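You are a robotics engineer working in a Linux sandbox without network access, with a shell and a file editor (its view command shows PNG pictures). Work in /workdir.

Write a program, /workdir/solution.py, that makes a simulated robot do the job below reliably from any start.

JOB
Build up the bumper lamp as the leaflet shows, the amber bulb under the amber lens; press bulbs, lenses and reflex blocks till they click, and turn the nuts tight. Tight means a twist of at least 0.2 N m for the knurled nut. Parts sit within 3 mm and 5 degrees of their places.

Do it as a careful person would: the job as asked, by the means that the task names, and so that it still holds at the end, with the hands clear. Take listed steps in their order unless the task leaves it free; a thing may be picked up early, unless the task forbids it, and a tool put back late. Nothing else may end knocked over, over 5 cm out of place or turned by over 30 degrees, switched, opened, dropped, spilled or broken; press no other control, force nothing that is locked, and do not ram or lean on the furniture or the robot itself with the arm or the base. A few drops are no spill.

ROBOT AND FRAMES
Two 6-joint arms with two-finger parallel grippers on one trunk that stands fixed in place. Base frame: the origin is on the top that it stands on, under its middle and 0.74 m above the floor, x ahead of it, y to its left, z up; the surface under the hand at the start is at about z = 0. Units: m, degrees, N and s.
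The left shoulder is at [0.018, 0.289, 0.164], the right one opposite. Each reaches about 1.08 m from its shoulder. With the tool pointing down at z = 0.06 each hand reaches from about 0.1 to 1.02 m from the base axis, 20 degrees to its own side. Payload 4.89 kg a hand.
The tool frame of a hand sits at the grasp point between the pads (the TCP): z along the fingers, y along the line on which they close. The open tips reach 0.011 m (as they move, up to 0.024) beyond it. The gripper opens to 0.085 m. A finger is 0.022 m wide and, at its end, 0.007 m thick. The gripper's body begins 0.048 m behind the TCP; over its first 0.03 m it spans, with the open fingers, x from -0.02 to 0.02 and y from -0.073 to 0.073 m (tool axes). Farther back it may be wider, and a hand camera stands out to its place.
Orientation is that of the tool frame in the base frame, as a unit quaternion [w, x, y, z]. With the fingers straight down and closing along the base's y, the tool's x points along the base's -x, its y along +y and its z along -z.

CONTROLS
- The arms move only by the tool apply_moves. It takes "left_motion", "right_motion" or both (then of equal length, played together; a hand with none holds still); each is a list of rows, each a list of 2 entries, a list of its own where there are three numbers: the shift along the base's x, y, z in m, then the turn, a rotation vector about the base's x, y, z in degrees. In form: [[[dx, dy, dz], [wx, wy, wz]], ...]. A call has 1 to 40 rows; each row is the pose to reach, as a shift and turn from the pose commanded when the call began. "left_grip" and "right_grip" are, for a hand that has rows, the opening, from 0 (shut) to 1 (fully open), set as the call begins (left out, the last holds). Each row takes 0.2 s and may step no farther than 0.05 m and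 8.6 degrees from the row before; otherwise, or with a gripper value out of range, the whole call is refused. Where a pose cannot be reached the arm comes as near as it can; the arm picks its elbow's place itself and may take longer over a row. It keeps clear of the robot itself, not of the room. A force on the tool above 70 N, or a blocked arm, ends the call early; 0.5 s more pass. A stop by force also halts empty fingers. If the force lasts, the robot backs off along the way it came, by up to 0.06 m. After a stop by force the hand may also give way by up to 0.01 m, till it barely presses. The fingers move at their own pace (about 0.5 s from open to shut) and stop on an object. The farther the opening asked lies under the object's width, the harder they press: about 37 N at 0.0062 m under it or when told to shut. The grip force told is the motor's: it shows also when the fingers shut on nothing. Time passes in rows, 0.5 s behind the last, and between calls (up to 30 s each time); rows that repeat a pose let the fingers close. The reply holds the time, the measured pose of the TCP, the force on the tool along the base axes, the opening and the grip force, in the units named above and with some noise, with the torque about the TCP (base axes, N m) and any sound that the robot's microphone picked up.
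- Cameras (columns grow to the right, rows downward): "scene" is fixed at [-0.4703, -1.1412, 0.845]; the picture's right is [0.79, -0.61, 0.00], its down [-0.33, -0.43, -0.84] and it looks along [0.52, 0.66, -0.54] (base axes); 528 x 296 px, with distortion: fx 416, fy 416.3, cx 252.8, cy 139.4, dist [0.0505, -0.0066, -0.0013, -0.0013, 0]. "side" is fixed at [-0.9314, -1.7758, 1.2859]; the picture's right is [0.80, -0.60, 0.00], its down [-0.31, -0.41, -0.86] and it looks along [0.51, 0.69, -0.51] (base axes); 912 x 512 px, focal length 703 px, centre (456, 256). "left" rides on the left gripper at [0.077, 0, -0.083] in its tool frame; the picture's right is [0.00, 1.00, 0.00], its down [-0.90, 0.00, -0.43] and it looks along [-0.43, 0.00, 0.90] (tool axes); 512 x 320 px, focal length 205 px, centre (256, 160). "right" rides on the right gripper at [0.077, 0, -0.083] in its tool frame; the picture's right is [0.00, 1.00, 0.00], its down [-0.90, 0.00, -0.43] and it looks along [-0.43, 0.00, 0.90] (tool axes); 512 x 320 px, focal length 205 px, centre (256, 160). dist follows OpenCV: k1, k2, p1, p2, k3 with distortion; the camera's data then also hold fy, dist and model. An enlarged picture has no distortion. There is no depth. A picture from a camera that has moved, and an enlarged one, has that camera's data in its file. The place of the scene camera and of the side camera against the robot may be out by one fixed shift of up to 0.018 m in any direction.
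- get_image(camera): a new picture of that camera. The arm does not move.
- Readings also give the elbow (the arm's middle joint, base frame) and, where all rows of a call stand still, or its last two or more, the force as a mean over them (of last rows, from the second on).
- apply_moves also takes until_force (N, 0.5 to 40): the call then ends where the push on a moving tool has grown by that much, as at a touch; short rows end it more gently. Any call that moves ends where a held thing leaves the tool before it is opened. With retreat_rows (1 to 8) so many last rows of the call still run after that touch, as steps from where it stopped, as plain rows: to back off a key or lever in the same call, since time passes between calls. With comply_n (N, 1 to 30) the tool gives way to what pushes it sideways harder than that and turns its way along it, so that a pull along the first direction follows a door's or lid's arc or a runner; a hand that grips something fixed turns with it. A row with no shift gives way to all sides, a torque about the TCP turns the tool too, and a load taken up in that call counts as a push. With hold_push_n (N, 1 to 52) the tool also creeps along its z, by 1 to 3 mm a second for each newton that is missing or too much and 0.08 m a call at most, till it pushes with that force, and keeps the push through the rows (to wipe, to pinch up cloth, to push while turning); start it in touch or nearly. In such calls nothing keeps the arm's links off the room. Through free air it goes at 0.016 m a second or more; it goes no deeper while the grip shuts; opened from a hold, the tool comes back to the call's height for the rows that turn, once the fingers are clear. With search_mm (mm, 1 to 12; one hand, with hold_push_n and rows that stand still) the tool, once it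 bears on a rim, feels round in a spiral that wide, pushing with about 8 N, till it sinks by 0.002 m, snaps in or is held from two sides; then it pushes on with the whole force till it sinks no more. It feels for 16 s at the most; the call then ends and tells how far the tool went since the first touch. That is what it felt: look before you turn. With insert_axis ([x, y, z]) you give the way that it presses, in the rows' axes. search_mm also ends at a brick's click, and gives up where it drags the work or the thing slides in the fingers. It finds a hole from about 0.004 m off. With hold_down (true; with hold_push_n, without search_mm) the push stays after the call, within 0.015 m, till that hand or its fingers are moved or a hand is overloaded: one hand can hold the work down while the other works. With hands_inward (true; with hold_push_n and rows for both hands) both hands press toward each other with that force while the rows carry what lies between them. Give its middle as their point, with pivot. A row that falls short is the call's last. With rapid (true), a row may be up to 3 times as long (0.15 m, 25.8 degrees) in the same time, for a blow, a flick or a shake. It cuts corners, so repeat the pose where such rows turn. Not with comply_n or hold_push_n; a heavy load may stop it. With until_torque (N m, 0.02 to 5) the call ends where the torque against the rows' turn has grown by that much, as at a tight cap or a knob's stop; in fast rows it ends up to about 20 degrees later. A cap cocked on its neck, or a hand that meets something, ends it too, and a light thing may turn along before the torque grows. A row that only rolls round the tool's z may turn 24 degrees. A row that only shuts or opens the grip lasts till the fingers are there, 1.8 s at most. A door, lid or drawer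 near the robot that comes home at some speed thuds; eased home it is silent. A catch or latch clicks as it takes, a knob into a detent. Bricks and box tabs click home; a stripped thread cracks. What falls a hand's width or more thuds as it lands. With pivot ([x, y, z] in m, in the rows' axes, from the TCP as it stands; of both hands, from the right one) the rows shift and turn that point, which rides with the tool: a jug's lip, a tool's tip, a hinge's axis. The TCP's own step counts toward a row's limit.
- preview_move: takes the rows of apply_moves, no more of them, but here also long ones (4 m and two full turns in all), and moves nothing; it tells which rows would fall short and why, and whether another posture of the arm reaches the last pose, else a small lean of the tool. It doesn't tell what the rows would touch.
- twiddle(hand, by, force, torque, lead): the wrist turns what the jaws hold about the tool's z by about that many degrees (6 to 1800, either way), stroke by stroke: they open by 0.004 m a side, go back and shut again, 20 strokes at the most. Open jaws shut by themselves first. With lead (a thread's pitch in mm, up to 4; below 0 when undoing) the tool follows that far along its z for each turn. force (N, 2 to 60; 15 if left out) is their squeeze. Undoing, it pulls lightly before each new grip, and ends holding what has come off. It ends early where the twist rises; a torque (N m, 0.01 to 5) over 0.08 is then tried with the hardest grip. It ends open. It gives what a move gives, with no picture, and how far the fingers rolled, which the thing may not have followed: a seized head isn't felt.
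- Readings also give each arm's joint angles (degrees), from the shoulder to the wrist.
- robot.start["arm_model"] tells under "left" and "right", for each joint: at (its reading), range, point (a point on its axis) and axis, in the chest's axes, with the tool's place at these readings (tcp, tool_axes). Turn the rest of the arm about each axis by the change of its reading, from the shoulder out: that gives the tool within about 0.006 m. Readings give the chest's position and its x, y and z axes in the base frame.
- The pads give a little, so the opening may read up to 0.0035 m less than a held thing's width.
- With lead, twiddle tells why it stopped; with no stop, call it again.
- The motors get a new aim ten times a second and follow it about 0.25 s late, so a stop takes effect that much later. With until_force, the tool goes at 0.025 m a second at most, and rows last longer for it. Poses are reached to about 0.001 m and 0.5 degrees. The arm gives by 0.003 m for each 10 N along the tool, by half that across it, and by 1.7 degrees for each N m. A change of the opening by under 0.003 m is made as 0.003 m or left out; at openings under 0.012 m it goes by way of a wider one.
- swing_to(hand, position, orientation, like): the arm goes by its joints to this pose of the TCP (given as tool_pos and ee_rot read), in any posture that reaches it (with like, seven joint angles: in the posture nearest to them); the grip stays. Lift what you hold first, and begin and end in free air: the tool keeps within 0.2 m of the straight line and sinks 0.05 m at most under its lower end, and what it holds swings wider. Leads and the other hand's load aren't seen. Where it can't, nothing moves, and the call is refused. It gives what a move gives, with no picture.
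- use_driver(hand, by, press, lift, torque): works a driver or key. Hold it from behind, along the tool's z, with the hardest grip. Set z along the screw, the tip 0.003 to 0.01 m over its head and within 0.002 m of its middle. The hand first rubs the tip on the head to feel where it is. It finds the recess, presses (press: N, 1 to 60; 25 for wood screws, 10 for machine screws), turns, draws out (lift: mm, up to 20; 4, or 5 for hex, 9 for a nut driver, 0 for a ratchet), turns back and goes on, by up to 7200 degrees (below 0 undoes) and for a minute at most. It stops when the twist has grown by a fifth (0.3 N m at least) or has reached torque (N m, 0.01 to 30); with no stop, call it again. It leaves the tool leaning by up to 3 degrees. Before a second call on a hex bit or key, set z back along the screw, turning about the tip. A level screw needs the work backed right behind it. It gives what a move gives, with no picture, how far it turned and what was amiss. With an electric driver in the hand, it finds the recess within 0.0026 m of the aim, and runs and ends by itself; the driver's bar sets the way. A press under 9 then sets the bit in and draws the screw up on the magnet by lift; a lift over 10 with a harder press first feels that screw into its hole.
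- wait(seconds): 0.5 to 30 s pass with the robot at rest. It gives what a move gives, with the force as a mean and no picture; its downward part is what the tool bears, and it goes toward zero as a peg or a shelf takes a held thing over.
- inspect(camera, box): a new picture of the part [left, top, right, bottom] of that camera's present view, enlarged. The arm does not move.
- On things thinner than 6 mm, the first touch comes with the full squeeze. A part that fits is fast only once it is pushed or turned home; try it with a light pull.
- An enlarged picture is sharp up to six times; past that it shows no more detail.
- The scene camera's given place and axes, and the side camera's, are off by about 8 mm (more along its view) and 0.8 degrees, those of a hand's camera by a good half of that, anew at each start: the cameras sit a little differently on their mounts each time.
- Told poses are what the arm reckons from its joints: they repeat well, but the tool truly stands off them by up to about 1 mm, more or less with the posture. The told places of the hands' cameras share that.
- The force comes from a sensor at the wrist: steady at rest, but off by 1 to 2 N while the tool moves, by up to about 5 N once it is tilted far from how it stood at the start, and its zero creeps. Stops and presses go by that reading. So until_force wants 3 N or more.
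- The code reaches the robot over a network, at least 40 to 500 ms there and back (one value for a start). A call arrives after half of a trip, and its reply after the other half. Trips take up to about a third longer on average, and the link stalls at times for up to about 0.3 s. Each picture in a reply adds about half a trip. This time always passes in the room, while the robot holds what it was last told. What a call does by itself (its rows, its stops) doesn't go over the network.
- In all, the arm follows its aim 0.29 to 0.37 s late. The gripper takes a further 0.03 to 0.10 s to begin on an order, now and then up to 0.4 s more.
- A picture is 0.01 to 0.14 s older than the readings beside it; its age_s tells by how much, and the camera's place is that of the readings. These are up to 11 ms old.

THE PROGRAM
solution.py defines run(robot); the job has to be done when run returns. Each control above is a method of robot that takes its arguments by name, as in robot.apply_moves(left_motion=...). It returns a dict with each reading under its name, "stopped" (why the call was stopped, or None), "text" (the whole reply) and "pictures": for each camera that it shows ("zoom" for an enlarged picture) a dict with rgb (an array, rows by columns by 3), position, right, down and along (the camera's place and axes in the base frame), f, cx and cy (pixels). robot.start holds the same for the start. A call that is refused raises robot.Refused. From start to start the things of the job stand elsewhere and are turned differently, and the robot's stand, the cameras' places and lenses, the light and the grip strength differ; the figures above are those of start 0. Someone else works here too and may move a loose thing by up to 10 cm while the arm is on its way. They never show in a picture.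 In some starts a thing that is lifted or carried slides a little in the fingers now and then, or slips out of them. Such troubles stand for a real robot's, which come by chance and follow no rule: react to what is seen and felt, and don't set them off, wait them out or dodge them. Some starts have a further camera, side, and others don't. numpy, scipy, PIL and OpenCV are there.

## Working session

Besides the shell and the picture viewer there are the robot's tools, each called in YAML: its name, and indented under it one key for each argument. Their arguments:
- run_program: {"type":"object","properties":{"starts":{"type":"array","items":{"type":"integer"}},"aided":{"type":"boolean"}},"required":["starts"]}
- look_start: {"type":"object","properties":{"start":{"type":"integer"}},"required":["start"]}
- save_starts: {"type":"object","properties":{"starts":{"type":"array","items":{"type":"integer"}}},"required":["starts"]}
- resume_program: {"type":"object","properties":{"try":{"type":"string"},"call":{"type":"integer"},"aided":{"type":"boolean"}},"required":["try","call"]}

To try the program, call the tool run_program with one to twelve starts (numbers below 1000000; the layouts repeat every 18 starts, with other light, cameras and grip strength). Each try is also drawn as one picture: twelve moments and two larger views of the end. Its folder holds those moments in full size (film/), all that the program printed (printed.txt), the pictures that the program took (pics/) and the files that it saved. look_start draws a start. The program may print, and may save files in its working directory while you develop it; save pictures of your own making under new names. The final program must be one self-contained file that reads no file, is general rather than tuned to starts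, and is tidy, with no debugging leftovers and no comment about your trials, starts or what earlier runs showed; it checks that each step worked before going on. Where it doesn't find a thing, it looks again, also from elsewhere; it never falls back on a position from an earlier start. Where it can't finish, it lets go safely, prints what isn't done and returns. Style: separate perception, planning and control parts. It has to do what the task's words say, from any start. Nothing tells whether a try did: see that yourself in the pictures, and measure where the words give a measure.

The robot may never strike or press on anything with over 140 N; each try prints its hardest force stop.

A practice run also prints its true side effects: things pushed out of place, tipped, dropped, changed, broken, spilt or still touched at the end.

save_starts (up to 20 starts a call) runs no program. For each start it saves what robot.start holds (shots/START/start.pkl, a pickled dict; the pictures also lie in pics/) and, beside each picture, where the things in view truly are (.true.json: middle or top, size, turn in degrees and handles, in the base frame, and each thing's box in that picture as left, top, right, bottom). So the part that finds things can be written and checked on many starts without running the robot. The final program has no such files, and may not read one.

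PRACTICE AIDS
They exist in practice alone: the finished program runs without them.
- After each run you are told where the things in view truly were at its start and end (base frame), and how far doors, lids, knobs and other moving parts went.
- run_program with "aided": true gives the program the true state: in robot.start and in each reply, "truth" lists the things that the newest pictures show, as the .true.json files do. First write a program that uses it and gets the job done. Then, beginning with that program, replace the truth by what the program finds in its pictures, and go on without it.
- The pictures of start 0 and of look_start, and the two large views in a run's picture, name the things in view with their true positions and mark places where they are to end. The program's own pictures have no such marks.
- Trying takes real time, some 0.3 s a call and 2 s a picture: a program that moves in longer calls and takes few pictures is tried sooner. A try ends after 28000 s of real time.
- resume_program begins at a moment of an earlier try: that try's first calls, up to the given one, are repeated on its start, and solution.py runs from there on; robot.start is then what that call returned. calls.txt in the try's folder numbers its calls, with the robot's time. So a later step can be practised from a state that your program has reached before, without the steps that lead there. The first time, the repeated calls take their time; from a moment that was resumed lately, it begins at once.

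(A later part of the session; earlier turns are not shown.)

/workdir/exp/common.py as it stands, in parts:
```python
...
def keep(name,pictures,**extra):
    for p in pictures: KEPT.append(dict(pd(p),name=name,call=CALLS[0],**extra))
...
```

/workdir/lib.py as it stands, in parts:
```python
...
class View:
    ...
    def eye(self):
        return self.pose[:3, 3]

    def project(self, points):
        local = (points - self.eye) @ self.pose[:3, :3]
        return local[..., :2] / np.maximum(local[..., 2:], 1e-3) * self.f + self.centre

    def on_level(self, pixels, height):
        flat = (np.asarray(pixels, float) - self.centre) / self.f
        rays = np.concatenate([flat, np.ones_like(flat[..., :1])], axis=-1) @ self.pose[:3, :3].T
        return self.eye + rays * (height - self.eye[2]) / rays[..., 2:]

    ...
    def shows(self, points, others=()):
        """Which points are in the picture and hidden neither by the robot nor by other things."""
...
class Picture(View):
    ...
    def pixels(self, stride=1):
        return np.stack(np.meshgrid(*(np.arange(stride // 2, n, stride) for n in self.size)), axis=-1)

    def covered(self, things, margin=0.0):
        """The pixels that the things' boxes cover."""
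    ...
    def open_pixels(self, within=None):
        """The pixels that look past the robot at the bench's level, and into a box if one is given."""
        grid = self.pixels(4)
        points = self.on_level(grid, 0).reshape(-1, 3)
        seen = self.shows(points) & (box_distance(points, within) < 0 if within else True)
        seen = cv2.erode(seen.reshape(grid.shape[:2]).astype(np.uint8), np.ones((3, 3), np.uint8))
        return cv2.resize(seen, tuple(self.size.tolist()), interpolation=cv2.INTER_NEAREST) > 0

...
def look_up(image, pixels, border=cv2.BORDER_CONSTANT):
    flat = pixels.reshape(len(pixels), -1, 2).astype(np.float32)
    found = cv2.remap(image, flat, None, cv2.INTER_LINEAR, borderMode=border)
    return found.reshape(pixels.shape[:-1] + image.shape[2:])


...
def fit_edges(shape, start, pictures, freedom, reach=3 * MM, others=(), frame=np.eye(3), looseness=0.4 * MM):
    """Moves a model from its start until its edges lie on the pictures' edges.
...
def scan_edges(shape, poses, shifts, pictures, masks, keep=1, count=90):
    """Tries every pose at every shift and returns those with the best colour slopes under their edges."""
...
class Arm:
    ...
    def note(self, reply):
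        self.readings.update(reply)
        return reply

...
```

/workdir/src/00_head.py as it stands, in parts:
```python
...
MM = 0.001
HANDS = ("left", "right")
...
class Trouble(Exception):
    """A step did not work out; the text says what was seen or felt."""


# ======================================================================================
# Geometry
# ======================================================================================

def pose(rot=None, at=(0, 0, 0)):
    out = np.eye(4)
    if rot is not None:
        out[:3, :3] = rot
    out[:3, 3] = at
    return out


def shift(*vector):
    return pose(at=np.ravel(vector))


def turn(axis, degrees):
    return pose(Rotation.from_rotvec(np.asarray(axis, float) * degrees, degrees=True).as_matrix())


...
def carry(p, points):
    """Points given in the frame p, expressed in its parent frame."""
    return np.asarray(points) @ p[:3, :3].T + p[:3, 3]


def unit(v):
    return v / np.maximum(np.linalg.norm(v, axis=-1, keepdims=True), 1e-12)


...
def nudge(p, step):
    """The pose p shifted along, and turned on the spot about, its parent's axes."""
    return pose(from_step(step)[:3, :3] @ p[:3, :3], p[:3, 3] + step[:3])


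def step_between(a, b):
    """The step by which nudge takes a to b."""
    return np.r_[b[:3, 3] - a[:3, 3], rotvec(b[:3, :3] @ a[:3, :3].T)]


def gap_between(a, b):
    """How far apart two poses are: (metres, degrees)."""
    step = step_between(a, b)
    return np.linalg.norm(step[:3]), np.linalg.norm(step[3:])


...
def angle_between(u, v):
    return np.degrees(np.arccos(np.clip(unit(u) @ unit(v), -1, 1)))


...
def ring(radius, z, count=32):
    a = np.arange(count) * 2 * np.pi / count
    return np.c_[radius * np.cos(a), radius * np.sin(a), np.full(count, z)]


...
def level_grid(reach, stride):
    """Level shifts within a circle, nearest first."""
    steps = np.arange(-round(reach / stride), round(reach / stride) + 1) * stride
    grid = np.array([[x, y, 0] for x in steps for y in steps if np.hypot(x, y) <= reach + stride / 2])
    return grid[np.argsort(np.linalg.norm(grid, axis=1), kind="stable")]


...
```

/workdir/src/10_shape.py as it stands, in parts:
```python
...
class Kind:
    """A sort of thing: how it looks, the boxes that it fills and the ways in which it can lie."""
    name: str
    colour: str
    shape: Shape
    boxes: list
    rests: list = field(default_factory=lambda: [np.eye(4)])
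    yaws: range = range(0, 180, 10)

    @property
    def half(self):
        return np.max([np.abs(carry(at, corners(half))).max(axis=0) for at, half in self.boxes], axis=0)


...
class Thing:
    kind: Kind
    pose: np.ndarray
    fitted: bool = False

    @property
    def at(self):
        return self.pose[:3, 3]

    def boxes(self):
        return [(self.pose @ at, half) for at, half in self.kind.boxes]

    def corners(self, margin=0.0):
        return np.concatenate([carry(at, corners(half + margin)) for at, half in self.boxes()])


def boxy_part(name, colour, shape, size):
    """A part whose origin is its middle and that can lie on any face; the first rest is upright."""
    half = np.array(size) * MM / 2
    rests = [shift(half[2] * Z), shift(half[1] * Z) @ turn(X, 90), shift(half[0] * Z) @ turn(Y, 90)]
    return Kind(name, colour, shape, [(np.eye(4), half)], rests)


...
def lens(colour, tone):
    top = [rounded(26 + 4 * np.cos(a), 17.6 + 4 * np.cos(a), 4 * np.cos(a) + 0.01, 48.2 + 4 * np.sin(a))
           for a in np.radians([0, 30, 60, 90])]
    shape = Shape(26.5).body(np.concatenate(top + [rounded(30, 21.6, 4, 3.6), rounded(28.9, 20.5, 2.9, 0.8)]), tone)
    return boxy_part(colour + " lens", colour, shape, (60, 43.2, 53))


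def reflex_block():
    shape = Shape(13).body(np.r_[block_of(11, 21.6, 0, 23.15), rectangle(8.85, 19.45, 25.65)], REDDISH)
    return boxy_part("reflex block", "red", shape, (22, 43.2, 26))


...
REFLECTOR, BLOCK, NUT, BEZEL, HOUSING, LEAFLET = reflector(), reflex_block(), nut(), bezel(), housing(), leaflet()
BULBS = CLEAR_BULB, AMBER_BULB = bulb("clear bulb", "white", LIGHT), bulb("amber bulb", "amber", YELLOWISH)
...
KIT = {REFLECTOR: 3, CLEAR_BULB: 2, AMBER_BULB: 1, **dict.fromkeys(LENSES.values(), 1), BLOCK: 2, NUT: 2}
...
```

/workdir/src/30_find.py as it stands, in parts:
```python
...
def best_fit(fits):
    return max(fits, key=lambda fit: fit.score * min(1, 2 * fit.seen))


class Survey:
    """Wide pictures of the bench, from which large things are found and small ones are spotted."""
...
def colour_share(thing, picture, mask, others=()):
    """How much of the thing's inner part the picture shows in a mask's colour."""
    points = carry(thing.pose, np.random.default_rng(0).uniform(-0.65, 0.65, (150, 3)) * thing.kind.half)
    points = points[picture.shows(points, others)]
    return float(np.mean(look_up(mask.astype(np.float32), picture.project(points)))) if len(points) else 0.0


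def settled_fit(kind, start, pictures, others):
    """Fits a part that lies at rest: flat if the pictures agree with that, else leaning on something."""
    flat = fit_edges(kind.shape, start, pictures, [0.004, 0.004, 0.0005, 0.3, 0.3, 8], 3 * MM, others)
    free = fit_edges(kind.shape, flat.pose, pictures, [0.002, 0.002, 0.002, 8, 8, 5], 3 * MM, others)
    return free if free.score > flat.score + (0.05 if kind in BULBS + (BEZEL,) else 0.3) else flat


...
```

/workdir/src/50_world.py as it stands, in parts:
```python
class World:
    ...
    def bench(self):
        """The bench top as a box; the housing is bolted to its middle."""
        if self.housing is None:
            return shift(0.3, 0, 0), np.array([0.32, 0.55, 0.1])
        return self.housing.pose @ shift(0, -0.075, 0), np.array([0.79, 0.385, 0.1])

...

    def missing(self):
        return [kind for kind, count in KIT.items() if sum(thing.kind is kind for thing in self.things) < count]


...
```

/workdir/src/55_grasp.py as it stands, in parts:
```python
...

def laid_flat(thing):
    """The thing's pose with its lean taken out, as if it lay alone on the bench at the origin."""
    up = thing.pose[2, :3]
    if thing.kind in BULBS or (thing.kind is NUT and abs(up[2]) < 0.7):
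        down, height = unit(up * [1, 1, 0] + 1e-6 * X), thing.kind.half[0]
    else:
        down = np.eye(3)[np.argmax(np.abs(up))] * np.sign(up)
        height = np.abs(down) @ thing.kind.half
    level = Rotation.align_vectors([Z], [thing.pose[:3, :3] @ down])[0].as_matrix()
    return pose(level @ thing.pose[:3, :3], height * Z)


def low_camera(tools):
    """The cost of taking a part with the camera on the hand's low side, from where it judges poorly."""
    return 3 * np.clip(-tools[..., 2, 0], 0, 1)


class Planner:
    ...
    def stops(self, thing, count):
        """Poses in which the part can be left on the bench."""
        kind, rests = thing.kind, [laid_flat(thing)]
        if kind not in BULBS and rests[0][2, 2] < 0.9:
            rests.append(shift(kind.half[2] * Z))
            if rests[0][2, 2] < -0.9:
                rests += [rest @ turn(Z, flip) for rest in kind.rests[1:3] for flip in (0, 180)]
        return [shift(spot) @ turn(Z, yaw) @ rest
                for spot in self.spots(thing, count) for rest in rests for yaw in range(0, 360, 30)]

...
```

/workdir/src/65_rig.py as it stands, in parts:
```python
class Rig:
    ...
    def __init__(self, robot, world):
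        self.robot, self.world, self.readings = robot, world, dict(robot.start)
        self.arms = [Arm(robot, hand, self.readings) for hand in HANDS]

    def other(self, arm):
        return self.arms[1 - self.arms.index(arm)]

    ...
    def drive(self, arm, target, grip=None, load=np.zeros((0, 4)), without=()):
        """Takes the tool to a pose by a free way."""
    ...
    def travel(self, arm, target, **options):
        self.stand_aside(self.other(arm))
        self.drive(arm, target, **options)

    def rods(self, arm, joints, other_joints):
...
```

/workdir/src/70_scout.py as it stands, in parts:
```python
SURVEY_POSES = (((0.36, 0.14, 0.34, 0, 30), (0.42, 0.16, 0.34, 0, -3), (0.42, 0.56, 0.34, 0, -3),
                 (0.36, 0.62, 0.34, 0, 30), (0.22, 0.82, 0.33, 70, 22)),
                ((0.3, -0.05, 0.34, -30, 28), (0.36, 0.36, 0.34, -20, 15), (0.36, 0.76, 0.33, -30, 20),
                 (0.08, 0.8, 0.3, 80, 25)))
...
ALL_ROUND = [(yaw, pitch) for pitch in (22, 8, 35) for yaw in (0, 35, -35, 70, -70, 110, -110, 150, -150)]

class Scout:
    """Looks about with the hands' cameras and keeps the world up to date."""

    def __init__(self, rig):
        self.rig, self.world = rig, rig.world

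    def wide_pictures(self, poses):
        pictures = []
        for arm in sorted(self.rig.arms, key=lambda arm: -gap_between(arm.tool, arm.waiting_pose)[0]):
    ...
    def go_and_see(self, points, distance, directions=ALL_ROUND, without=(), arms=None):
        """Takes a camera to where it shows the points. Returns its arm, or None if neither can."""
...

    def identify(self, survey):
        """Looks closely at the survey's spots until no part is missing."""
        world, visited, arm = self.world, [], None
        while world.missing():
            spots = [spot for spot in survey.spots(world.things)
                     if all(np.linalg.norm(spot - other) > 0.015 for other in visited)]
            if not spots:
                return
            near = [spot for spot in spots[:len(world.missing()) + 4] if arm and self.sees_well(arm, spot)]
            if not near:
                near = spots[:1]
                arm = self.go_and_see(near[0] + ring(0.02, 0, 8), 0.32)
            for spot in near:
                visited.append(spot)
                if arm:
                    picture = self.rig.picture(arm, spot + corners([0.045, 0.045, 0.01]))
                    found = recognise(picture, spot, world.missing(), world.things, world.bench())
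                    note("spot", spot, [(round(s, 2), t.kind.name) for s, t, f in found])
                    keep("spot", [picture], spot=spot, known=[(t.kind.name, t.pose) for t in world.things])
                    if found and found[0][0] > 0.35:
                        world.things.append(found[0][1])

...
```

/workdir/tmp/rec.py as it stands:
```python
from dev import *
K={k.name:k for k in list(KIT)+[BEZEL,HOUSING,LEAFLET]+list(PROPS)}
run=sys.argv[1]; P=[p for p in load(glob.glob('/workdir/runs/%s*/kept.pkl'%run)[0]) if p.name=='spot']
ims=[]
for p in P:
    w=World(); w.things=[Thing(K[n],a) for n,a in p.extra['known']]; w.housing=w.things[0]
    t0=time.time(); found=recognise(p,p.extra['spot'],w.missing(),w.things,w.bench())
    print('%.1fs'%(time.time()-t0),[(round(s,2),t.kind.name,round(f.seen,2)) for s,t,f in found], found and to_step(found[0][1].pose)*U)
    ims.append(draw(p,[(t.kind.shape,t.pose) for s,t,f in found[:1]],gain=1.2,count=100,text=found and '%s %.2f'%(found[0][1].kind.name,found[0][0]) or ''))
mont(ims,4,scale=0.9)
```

View /workdir/tmp/a.png

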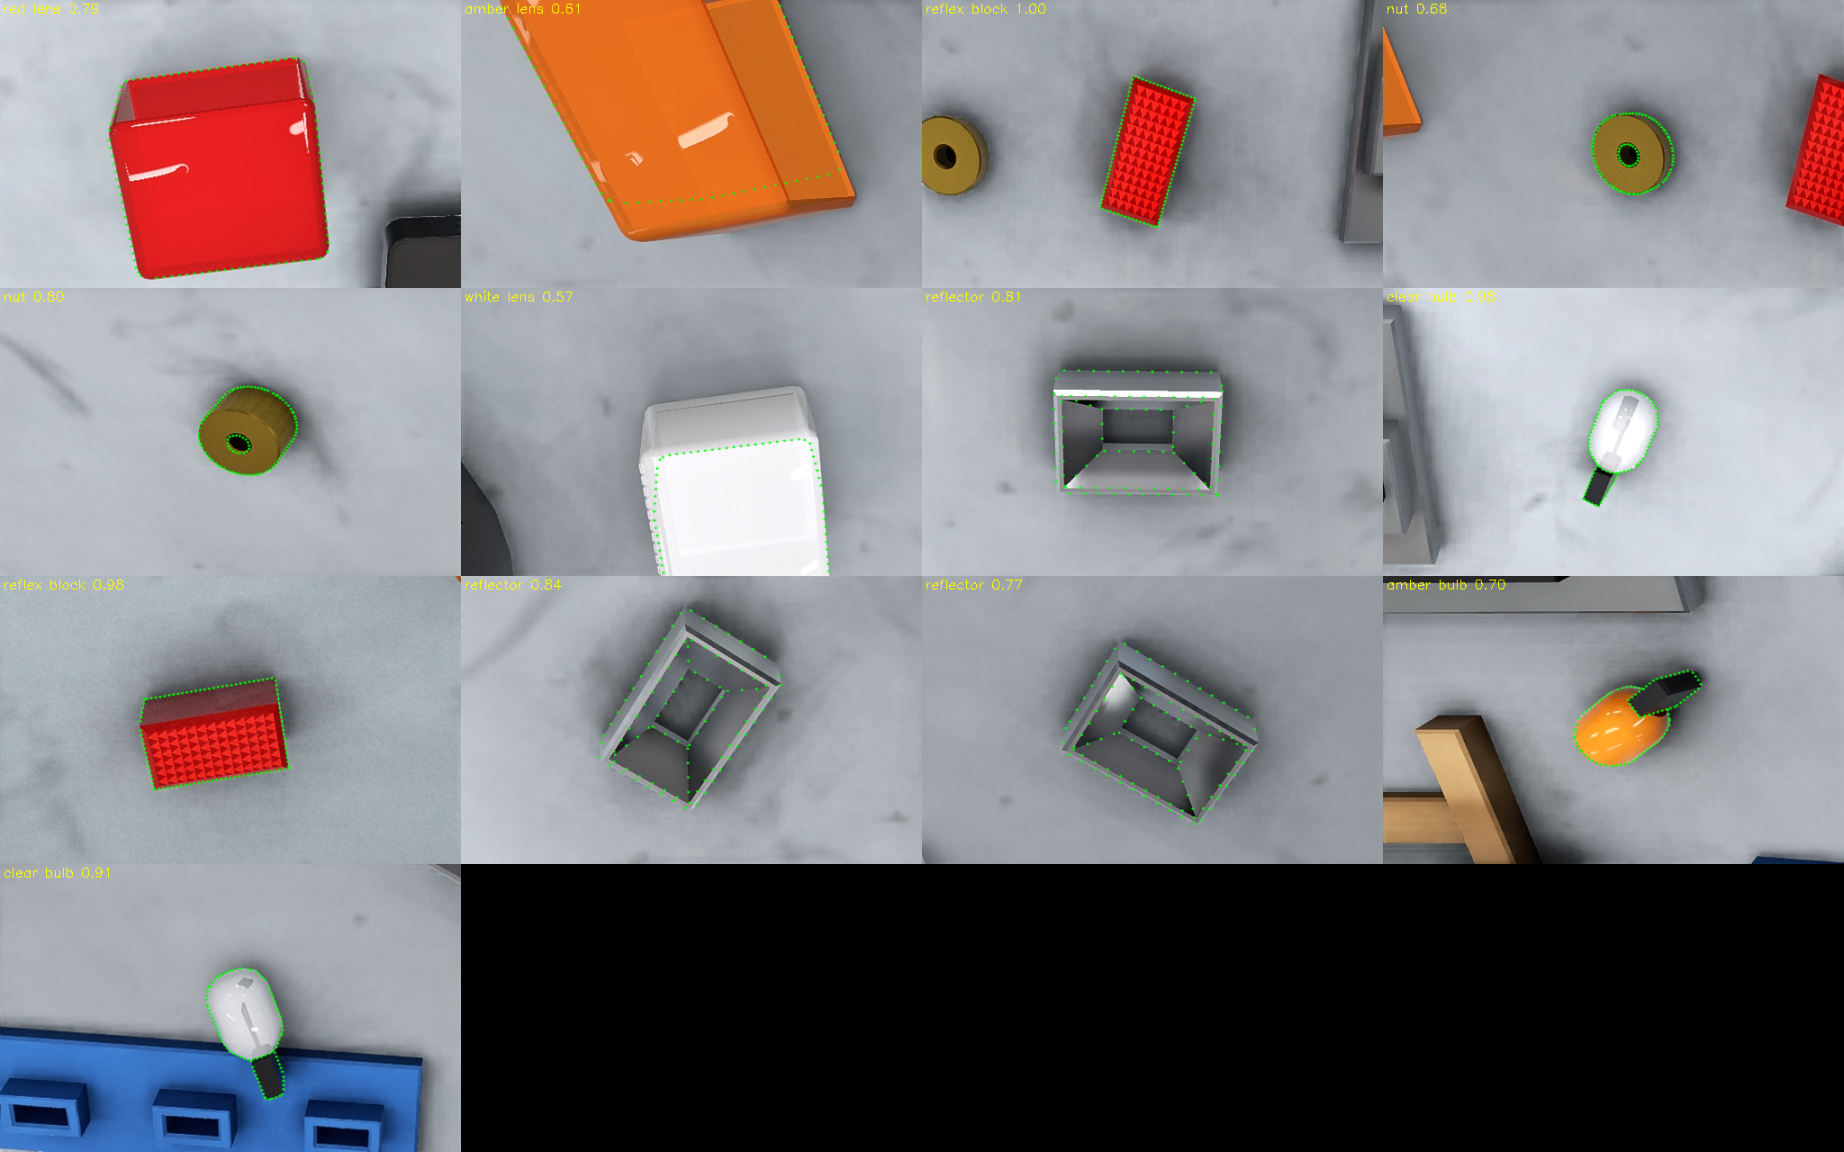

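```bash
cd /workdir && python3 - <<'E'
p='src/55_grasp.py'; s=open(p).read()
a=s.index("def laid_flat(thing):"); b=s.index("def low_camera")
s=s[:a]+s[b:]
s=s.replace("[laid_flat(thing)]","[laid_flat(thing.kind, thing.pose)]")
open(p,'w').write(s)
p='src/30_find.py'; s=open(p).read()
a=s.index("def settled_fit(")
s=s[:a]+'''def laid_flat(kind, at):
    """A pose with its lean taken out, as if the part lay alone on the bench at the origin."""
    up = at[2, :3]
    if kind in BULBS or (kind is NUT and abs(up[2]) < 0.7):
        side, height = unit(up * [1, 1, 0] + 1e-6 * X), kind.half[0]
    else:
        side = np.eye(3)[np.argmax(np.abs(up))] * np.sign(up)
        height = np.abs(side) @ kind.half
    level = Rotation.align_vectors([Z], [at[:3, :3] @ side])[0].as_matrix()
    return pose(level @ at[:3, :3], height * Z)


def settled_fit(kind, start, pictures, others):
    """Fits a part that lies at rest: flat on the bench if the pictures agree with that, else leaning."""
    def flat_fit(at):
        rest = laid_flat(kind, at)
        place = pictures[-1].on_level(pictures[-1].project(at[:3, 3]), rest[2, 3]) * [1, 1, 0]
        frame = np.c_[unit(np.cross(rest[:3, 2], Z)), rest[:3, 2], Z] if kind in BULBS else np.eye(3)
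        freedom = [0.004, 0.004, 0.0005, 0.3, 8 if kind in BULBS else 0.3, 8]
        return fit_edges(kind.shape, shift(place) @ rest, pictures, freedom, 3 * MM, others, frame)

    def free_fit(at):
        return fit_edges(kind.shape, at, pictures, [0.002, 0.002, 0.002, 8, 8, 5], 3 * MM, others)

    flat = flat_fit(start)
    if flat.score > 0.9:
        return flat
    free = free_fit(flat.pose)
    if gap_between(start, laid_flat(kind, start))[1] > 1 or start[2, 3] > flat.pose[2, 3] + 0.002:
        free = best_fit([free, free_fit(start)])
    if free.score > flat.score + 0.05:
        flat = best_fit([flat, flat_fit(free.pose)])
    return free if free.score > flat.score + (0.05 if kind in BULBS else 0.2) else flat


def recognise(picture, spot, kinds, known, bench):
    """What an enlarged picture shows near a spot: (likeness, thing, fit) for each likely kind, the best first."""
    free = picture.open_pixels() & ~picture.covered(known)
    colours = picture.colours(free & picture.open_pixels(bench))
    scale, found = picture.scale(spot), []
    near = np.linalg.norm(picture.pixels() - picture.project(spot), axis=-1) < 0.045 * scale
    for kind in kinds:
        mask = colours[kind.colour] & free
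        least = np.prod(np.sort(kind.half)[:2]) * scale ** 2
        if np.sum(mask & near) < least:
            continue
        dense = cv2.GaussianBlur(cv2.resize(mask.astype(np.float32), None, fx=0.25, fy=0.25), (0, 0),
                                 0.25 * np.mean(kind.half) * scale) * near[::4, ::4]
        pixel = 4 * np.array(np.unravel_index(np.argmax(dense), dense.shape)[::-1]) + 1.5
        poses = [shift(picture.on_level(pixel, rest[2, 3]) * [1, 1, 0]) @ turn(Z, yaw) @ rest
                 for rest in kind.rests for yaw in kind.yaws]
        starts = scan_edges(kind.shape, poses, level_grid(0.014, 0.002), [picture], [free], keep=4, count=70)
        fit = best_fit([settled_fit(kind, at, [picture], known) for at in starts])
        thing = Thing(kind, fit.pose)
        share = colour_share(thing, picture, mask, known)
        found.append((fit.score * min(1, 2 * fit.seen) * min(1, share / 0.4), thing, fit))
    return sorted(found, key=lambda f: -f[0])


def face_points(thing, end, stride=0.0002):
    """A grid on the middle of a part's top (end 1) or bottom (end -1); its rows run the longer way."""
    half = thing.kind.half
    x, y = np.meshgrid(*(np.arange(-0.65 * h, 0.65 * h, stride) for h in half[:2]))
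    grid = np.stack([x, y, np.full_like(x, end * half[2])], axis=-1)
    return carry(thing.pose, grid if half[0] > half[1] else grid.transpose(1, 0, 2))


def ripple(picture, thing, end):
    """How strongly a face shows the ribs of a lens's top or the prisms of a reflex block's top."""
    stride = 0.0002
    shade = np.log(look_up(picture.smooth, picture.project(face_points(thing, end, stride))).mean(axis=2) + 5)
    profile = shade.mean(axis=0)
    profile = (profile - ndimage.gaussian_filter1d(profile, 12)) * np.hanning(len(profile))
    turns = np.arange(len(profile)) * stride / (thing.kind.pattern * np.array([[0.97], [1], [1.03]]))
    return float(np.abs(np.exp(2j * np.pi * turns) @ profile).max() * 4 / len(profile))
'''
open(p,'w').write(s)
p='src/10_shape.py'; s=open(p).read()
s=s.replace("    yaws: range = range(0, 180, 10)\n","    yaws: range = range(0, 180, 10)\n    pattern: float = 0.0  # the pitch of the pattern by which its top is told from its bottom\n")
s=s.replace("def boxy_part(name, colour, shape, size):","def boxy_part(name, colour, shape, size, pattern=0.0):").replace("return Kind(name, colour, shape, [(np.eye(4), half)], rests)","return Kind(name, colour, shape, [(np.eye(4), half)], rests, pattern=pattern * MM)")
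s=s.replace("shape, (60, 43.2, 53))","shape, (60, 43.2, 53), 3.9)").replace("shape, (22, 43.2, 26))","shape, (22, 43.2, 26), 3.0)")
s=s.replace("    fitted: bool = False\n","    fitted: bool = False\n    top_known: bool = False\n")
open(p,'w').write(s)

p='src/70_scout.py'; s=open(p).read()
a=s.index("    def identify(self, survey):")
s=s[:a]+'''    def identify(self, survey, centre=None):
        """Looks closely at the survey's spots, or at those round a centre, until no part is missing."""
        world, visited, arm = self.world, [], self.rig.working
        while world.missing():
            spots = [spot for spot in survey.spots(world.things)
                     if all(np.linalg.norm(spot - other) > 0.015 for other in visited)
                     and (centre is None or np.linalg.norm(spot - centre) < 0.3)][:len(world.missing()) + 4]
            if not spots:
                return
            spot = next((spot for spot in spots if arm and self.sees_well(arm, spot)), None)
            if spot is None:
                spot = spots[0]
                arm = self.go_and_see(spot + ring(0.02, 0, 8), 0.32)
            visited.append(spot)
            found = arm and self.part_at(arm, spot)
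            if found and (found[0] < 0.65 or found[2].seen < 0.8):
                sight = found[1].at - self.rig.view(arm, arm.tool).eye
                arm = self.go_and_see(found[1].corners(0.005), 0.25, views_unlike(sight))
                found = (arm and self.part_at(arm, found[1].at)) or found
            if found and found[0] > 0.4:
                world.add(found[1])

    def part_at(self, arm, spot):
        picture = self.rig.picture(arm, spot + corners([0.048, 0.048, 0.015]))
        found = recognise(picture, spot, self.world.unfinished(), self.world.things, self.world.bench())
        note("spot", spot, [(round(s, 2), t.kind.name, round(f.seen, 2)) for s, t, f in found])
        keep("spot", [picture], spot=spot, known=[(t.kind.name, t.pose) for t in self.world.things])
        return found[0] if found and found[0][0] > 0.3 else None

    def sees_well(self, arm, spot):
        view = self.rig.view(arm, arm.tool)
        return (angle_between(view.eye - spot, Z) < 42
                and view.shows(spot + ring(0.04, 0.01, 8), self.world.things).mean() > 0.9)

    def find_again(self, thing):
        """Looks for a part that is not where it was thought to be: near there first, then everywhere."""
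        world, pictures = self.world, []
        centre, sight = thing.at * [1, 1, 0], -Z
        world.things.remove(thing)
        for _ in range(3):
            arm = self.go_and_see(centre + ring(0.03, 0.02, 8), 0.36, views_unlike(sight) if pictures else ALL_ROUND)
            if arm:
                pictures.append(self.rig.picture(arm))
                keep("wide", pictures[-1:])
                sight = centre - pictures[-1].eye
                self.identify(Survey(pictures, world.bench()), centre)
            if not world.missing():
                return
        self.search_bench()

    def search_bench(self):
        pictures = []
        for poses in SURVEY_POSES:
            pictures += self.wide_pictures(poses)
            self.identify(Survey(pictures, self.world.bench()))
            if not self.world.missing():
                return

    def find_top(self, thing):
        """Tells a part's top from its bottom by the pattern on it, and turns its pose to match."""
        views = []
        for end in (1, -1):
            facing = end * thing.pose[:3, 2]
            yaw = np.degrees(np.arctan2(-facing[1], -facing[0]))
            if facing[2] > -0.5:
                views.append((end, ALL_ROUND if facing[2] > 0.5 else
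                              [(yaw + side, pitch) for side in (0, 25, -25, 45, -45) for pitch in (45, 35)]))
        for end, directions in views:
            arm = self.go_and_see(face_points(thing, end, 0.008).reshape(-1, 3), 0.2, directions, [thing])
            if arm is None:
                continue
            picture = self.rig.picture(arm, thing.corners(0.012))
            self.refit(thing, picture)
            strength = ripple(picture, thing, end)
            note("ripple", thing.kind.name, end, strength)
            keep("end", [picture], kind=thing.kind.name, at=thing.pose, e=end)
            if (strength > PLAIN_FACE) != (end > 0):
                thing.pose = thing.pose @ turn(Y, 180)
            thing.top_known = True
            return

    def refit(self, thing, picture):
        """Takes the pose of a loose part from a new picture."""
        others = self.world.others(thing)
        fit = settled_fit(thing.kind, thing.pose, [picture], others)
        if fit.score < 0.65:
            poses = [nudge(thing.pose, np.r_[0, 0, 0, yaw * Z]) for yaw in range(-15, 16, 5)]
            starts = scan_edges(thing.kind.shape, poses, level_grid(0.01, 0.0015), [picture], [picture.open_pixels()], 2)
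            fit = best_fit([fit] + [settled_fit(thing.kind, at, [picture], others) for at in starts])
        note("refit", thing.kind.name, fit.score, fit.seen, step_between(thing.pose, fit.pose))
        if fit.score < 0.5:
            raise Lost(thing, "is not where it was")
        thing.pose = fit.pose
'''
s=s.replace('''class Scout:''','''PLAIN_FACE = 0.008


def views_unlike(sight):
    """The directions to look from, those that differ most from a line of sight first."""
    def likeness(direction):
        other = turn(Z, direction[0])[:3, :3] @ turn(Y, -direction[1])[:3, :3] @ -Z
        return angle_between(other, sight) < 25

    return sorted(ALL_ROUND, key=likeness)


class Scout:''')
open(p,'w').write(s)

p='src/50_world.py'; s=open(p).read()
s=s.replace('''    def missing(self):''','''    def loose(self, kind):
        return [thing for thing in self.things if thing.kind is kind and not thing.fitted]

    def unfinished(self):
        return [kind for kind in KIT if self.loose(kind) or kind in self.missing()]

    def add(self, thing):
        """Notes a part that was found. If there is one too many of its kind, the nearest one has moved."""
        if thing.kind not in self.missing():
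            self.things.remove(min(self.loose(thing.kind), key=lambda old: np.linalg.norm(old.at - thing.at)))
        self.things.append(thing)

    def missing(self):''')
open(p,'w').write(s)
p='src/00_head.py'; s=open(p).read()
s=s.replace('''what was seen or felt."""
''','''what was seen or felt."""


class Lost(Trouble):
    """A part has to be looked for."""

    def __init__(self, thing, text):
        super().__init__(f"the {thing.kind.name} {text}")
        self.thing = thing
''')
open(p,'w').write(s)
p='src/65_rig.py'; s=open(p).read()
s=s.replace("""for hand in HANDS]

""","""for hand in HANDS]
        self.working = None

""",1).replace("""        self.drive(arm, target, **options)
""","""        self.working = arm
        self.drive(arm, target, **options)
""")
open(p,'w').write(s)
E
python3 build.py lib; cd tmp; python3 rec.py 013;  python3 rec.py 012
```

```text
1.3s [(0.79, 'red lens', 1.0), (0.52, 'reflex block', 1.0)] [ 372.73 -313.12   21.9    66.1    74.92   74.49]
1.3s [(0.61, 'amber lens', 0.61), (0.16, 'amber bulb', 0.6)] [ 220.74 -499.63   22.19   89.91    7.04    7.07]
1.2s [(1.0, 'reflex block', 1.0), (0.0, 'reflector', 0.78)] [ 263.   -316.71   13.17    0.02    0.01   72.13]
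0.8s [(0.68, 'nut', 1.0), (0.1, 'reflector', 1.0)] [ 263.62 -390.05    7.61   -0.12   -0.02   -0.3 ]
0.2s [(0.8, 'nut', 1.0)] [ 444.05 -491.47    7.55    0.07    0.06    1.62]
2.1s [(0.57, 'white lens', 0.55), (0.26, 'reflector', 0.54), (0.14, 'clear bulb', 0.9)] [  40.16 -263.92   21.59   89.87    6.      6.02]
1.6s [(0.83, 'reflector', 1.0), (0.11, 'clear bulb', 0.95)] [138.79 238.6   10.7   -0.19  -0.17  88.96]
1.4s [(0.98, 'clear bulb', 0.85), (0.11, 'reflector', 0.66)] [ 241.98  207.69   10.2  -112.12    5.47  106.68]
1.1s [(0.98, 'reflex block', 1.0), (0.06, 'reflector', 1.0)] [ 318.15 -584.13   12.5    -0.22   -0.1     9.61]
0.8s [(0.84, 'reflector', 1.0)] [ 41.77 233.33  10.71  -0.21  -0.16 147.38]
0.8s [(0.77, 'reflector', 1.0)] [319.68 318.02  10.61  -0.18  -0.16  58.1 ]
0.9s [(0.7, 'amber bulb', 0.93)] [328.29 113.66   9.95  53.51  74.16 -31.89]
1.1s [(0.91, 'clear bulb', 0.9)] [ 382.29  229.3    13.    124.17    1.89 -101.24]
1.3s [(0.76, 'red lens', 1.0), (0.46, 'reflex block', 1.0)] [ 372.23 -313.3    21.85   66.03   74.79   74.55]
1.2s [(1.0, 'reflex block', 1.0), (0.0, 'reflector', 1.0)] [ 262.91 -316.76   12.93    0.04    0.01   72.05]
0.2s [(0.79, 'nut', 1.0)] [ 443.31 -491.53    7.52    0.06    0.08   -1.01]
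1.6s [(0.71, 'amber lens', 1.0), (0.27, 'amber bulb', 0.92)] [ 231.03 -497.62   21.19   89.7     6.83    7.28]
0.9s [(0.98, 'reflex block', 1.0), (0.0, 'reflector', 1.0)] [ 317.88 -584.27   12.49    0.03   -0.31    9.78]
0.2s [(0.82, 'nut', 1.0)] [ 263.79 -388.6     7.61   -0.05    0.     -1.42]
1.5s [(0.87, 'white lens', 1.0), (0.34, 'reflector', 1.0), (0.2, 'clear bulb', 0.91)] [  21.23 -266.56   21.43   92.11    5.59    8.34]
1.0s [(0.57, 'reflector', 1.0), (0.2, 'clear bulb', 0.93)] [137.84 238.25  17.75  70.    68.74  68.41]
0.5s [(0.78, 'reflector', 1.0)] [  41.17  234.3    10.37  -50.45 -172.56   -0.05]
1.0s [(0.98, 'clear bulb', 0.85), (0.17, 'reflector', 0.65)] [ 241.4   208.52   10.19 -112.21    5.6   106.87]
1.1s [(0.77, 'reflector', 1.0), (0.04, 'clear bulb', 1.0)] [319.37 319.41  10.18   0.08  -0.06  58.24]
0.7s [(0.75, 'clear bulb', 0.87)] [ 382.48  230.69   10.18  121.5    34.28 -126.11]
0.6s [(0.65, 'amber bulb', 0.95)] [328.06 114.67   9.86  53.29  74.63 -32.57]
```

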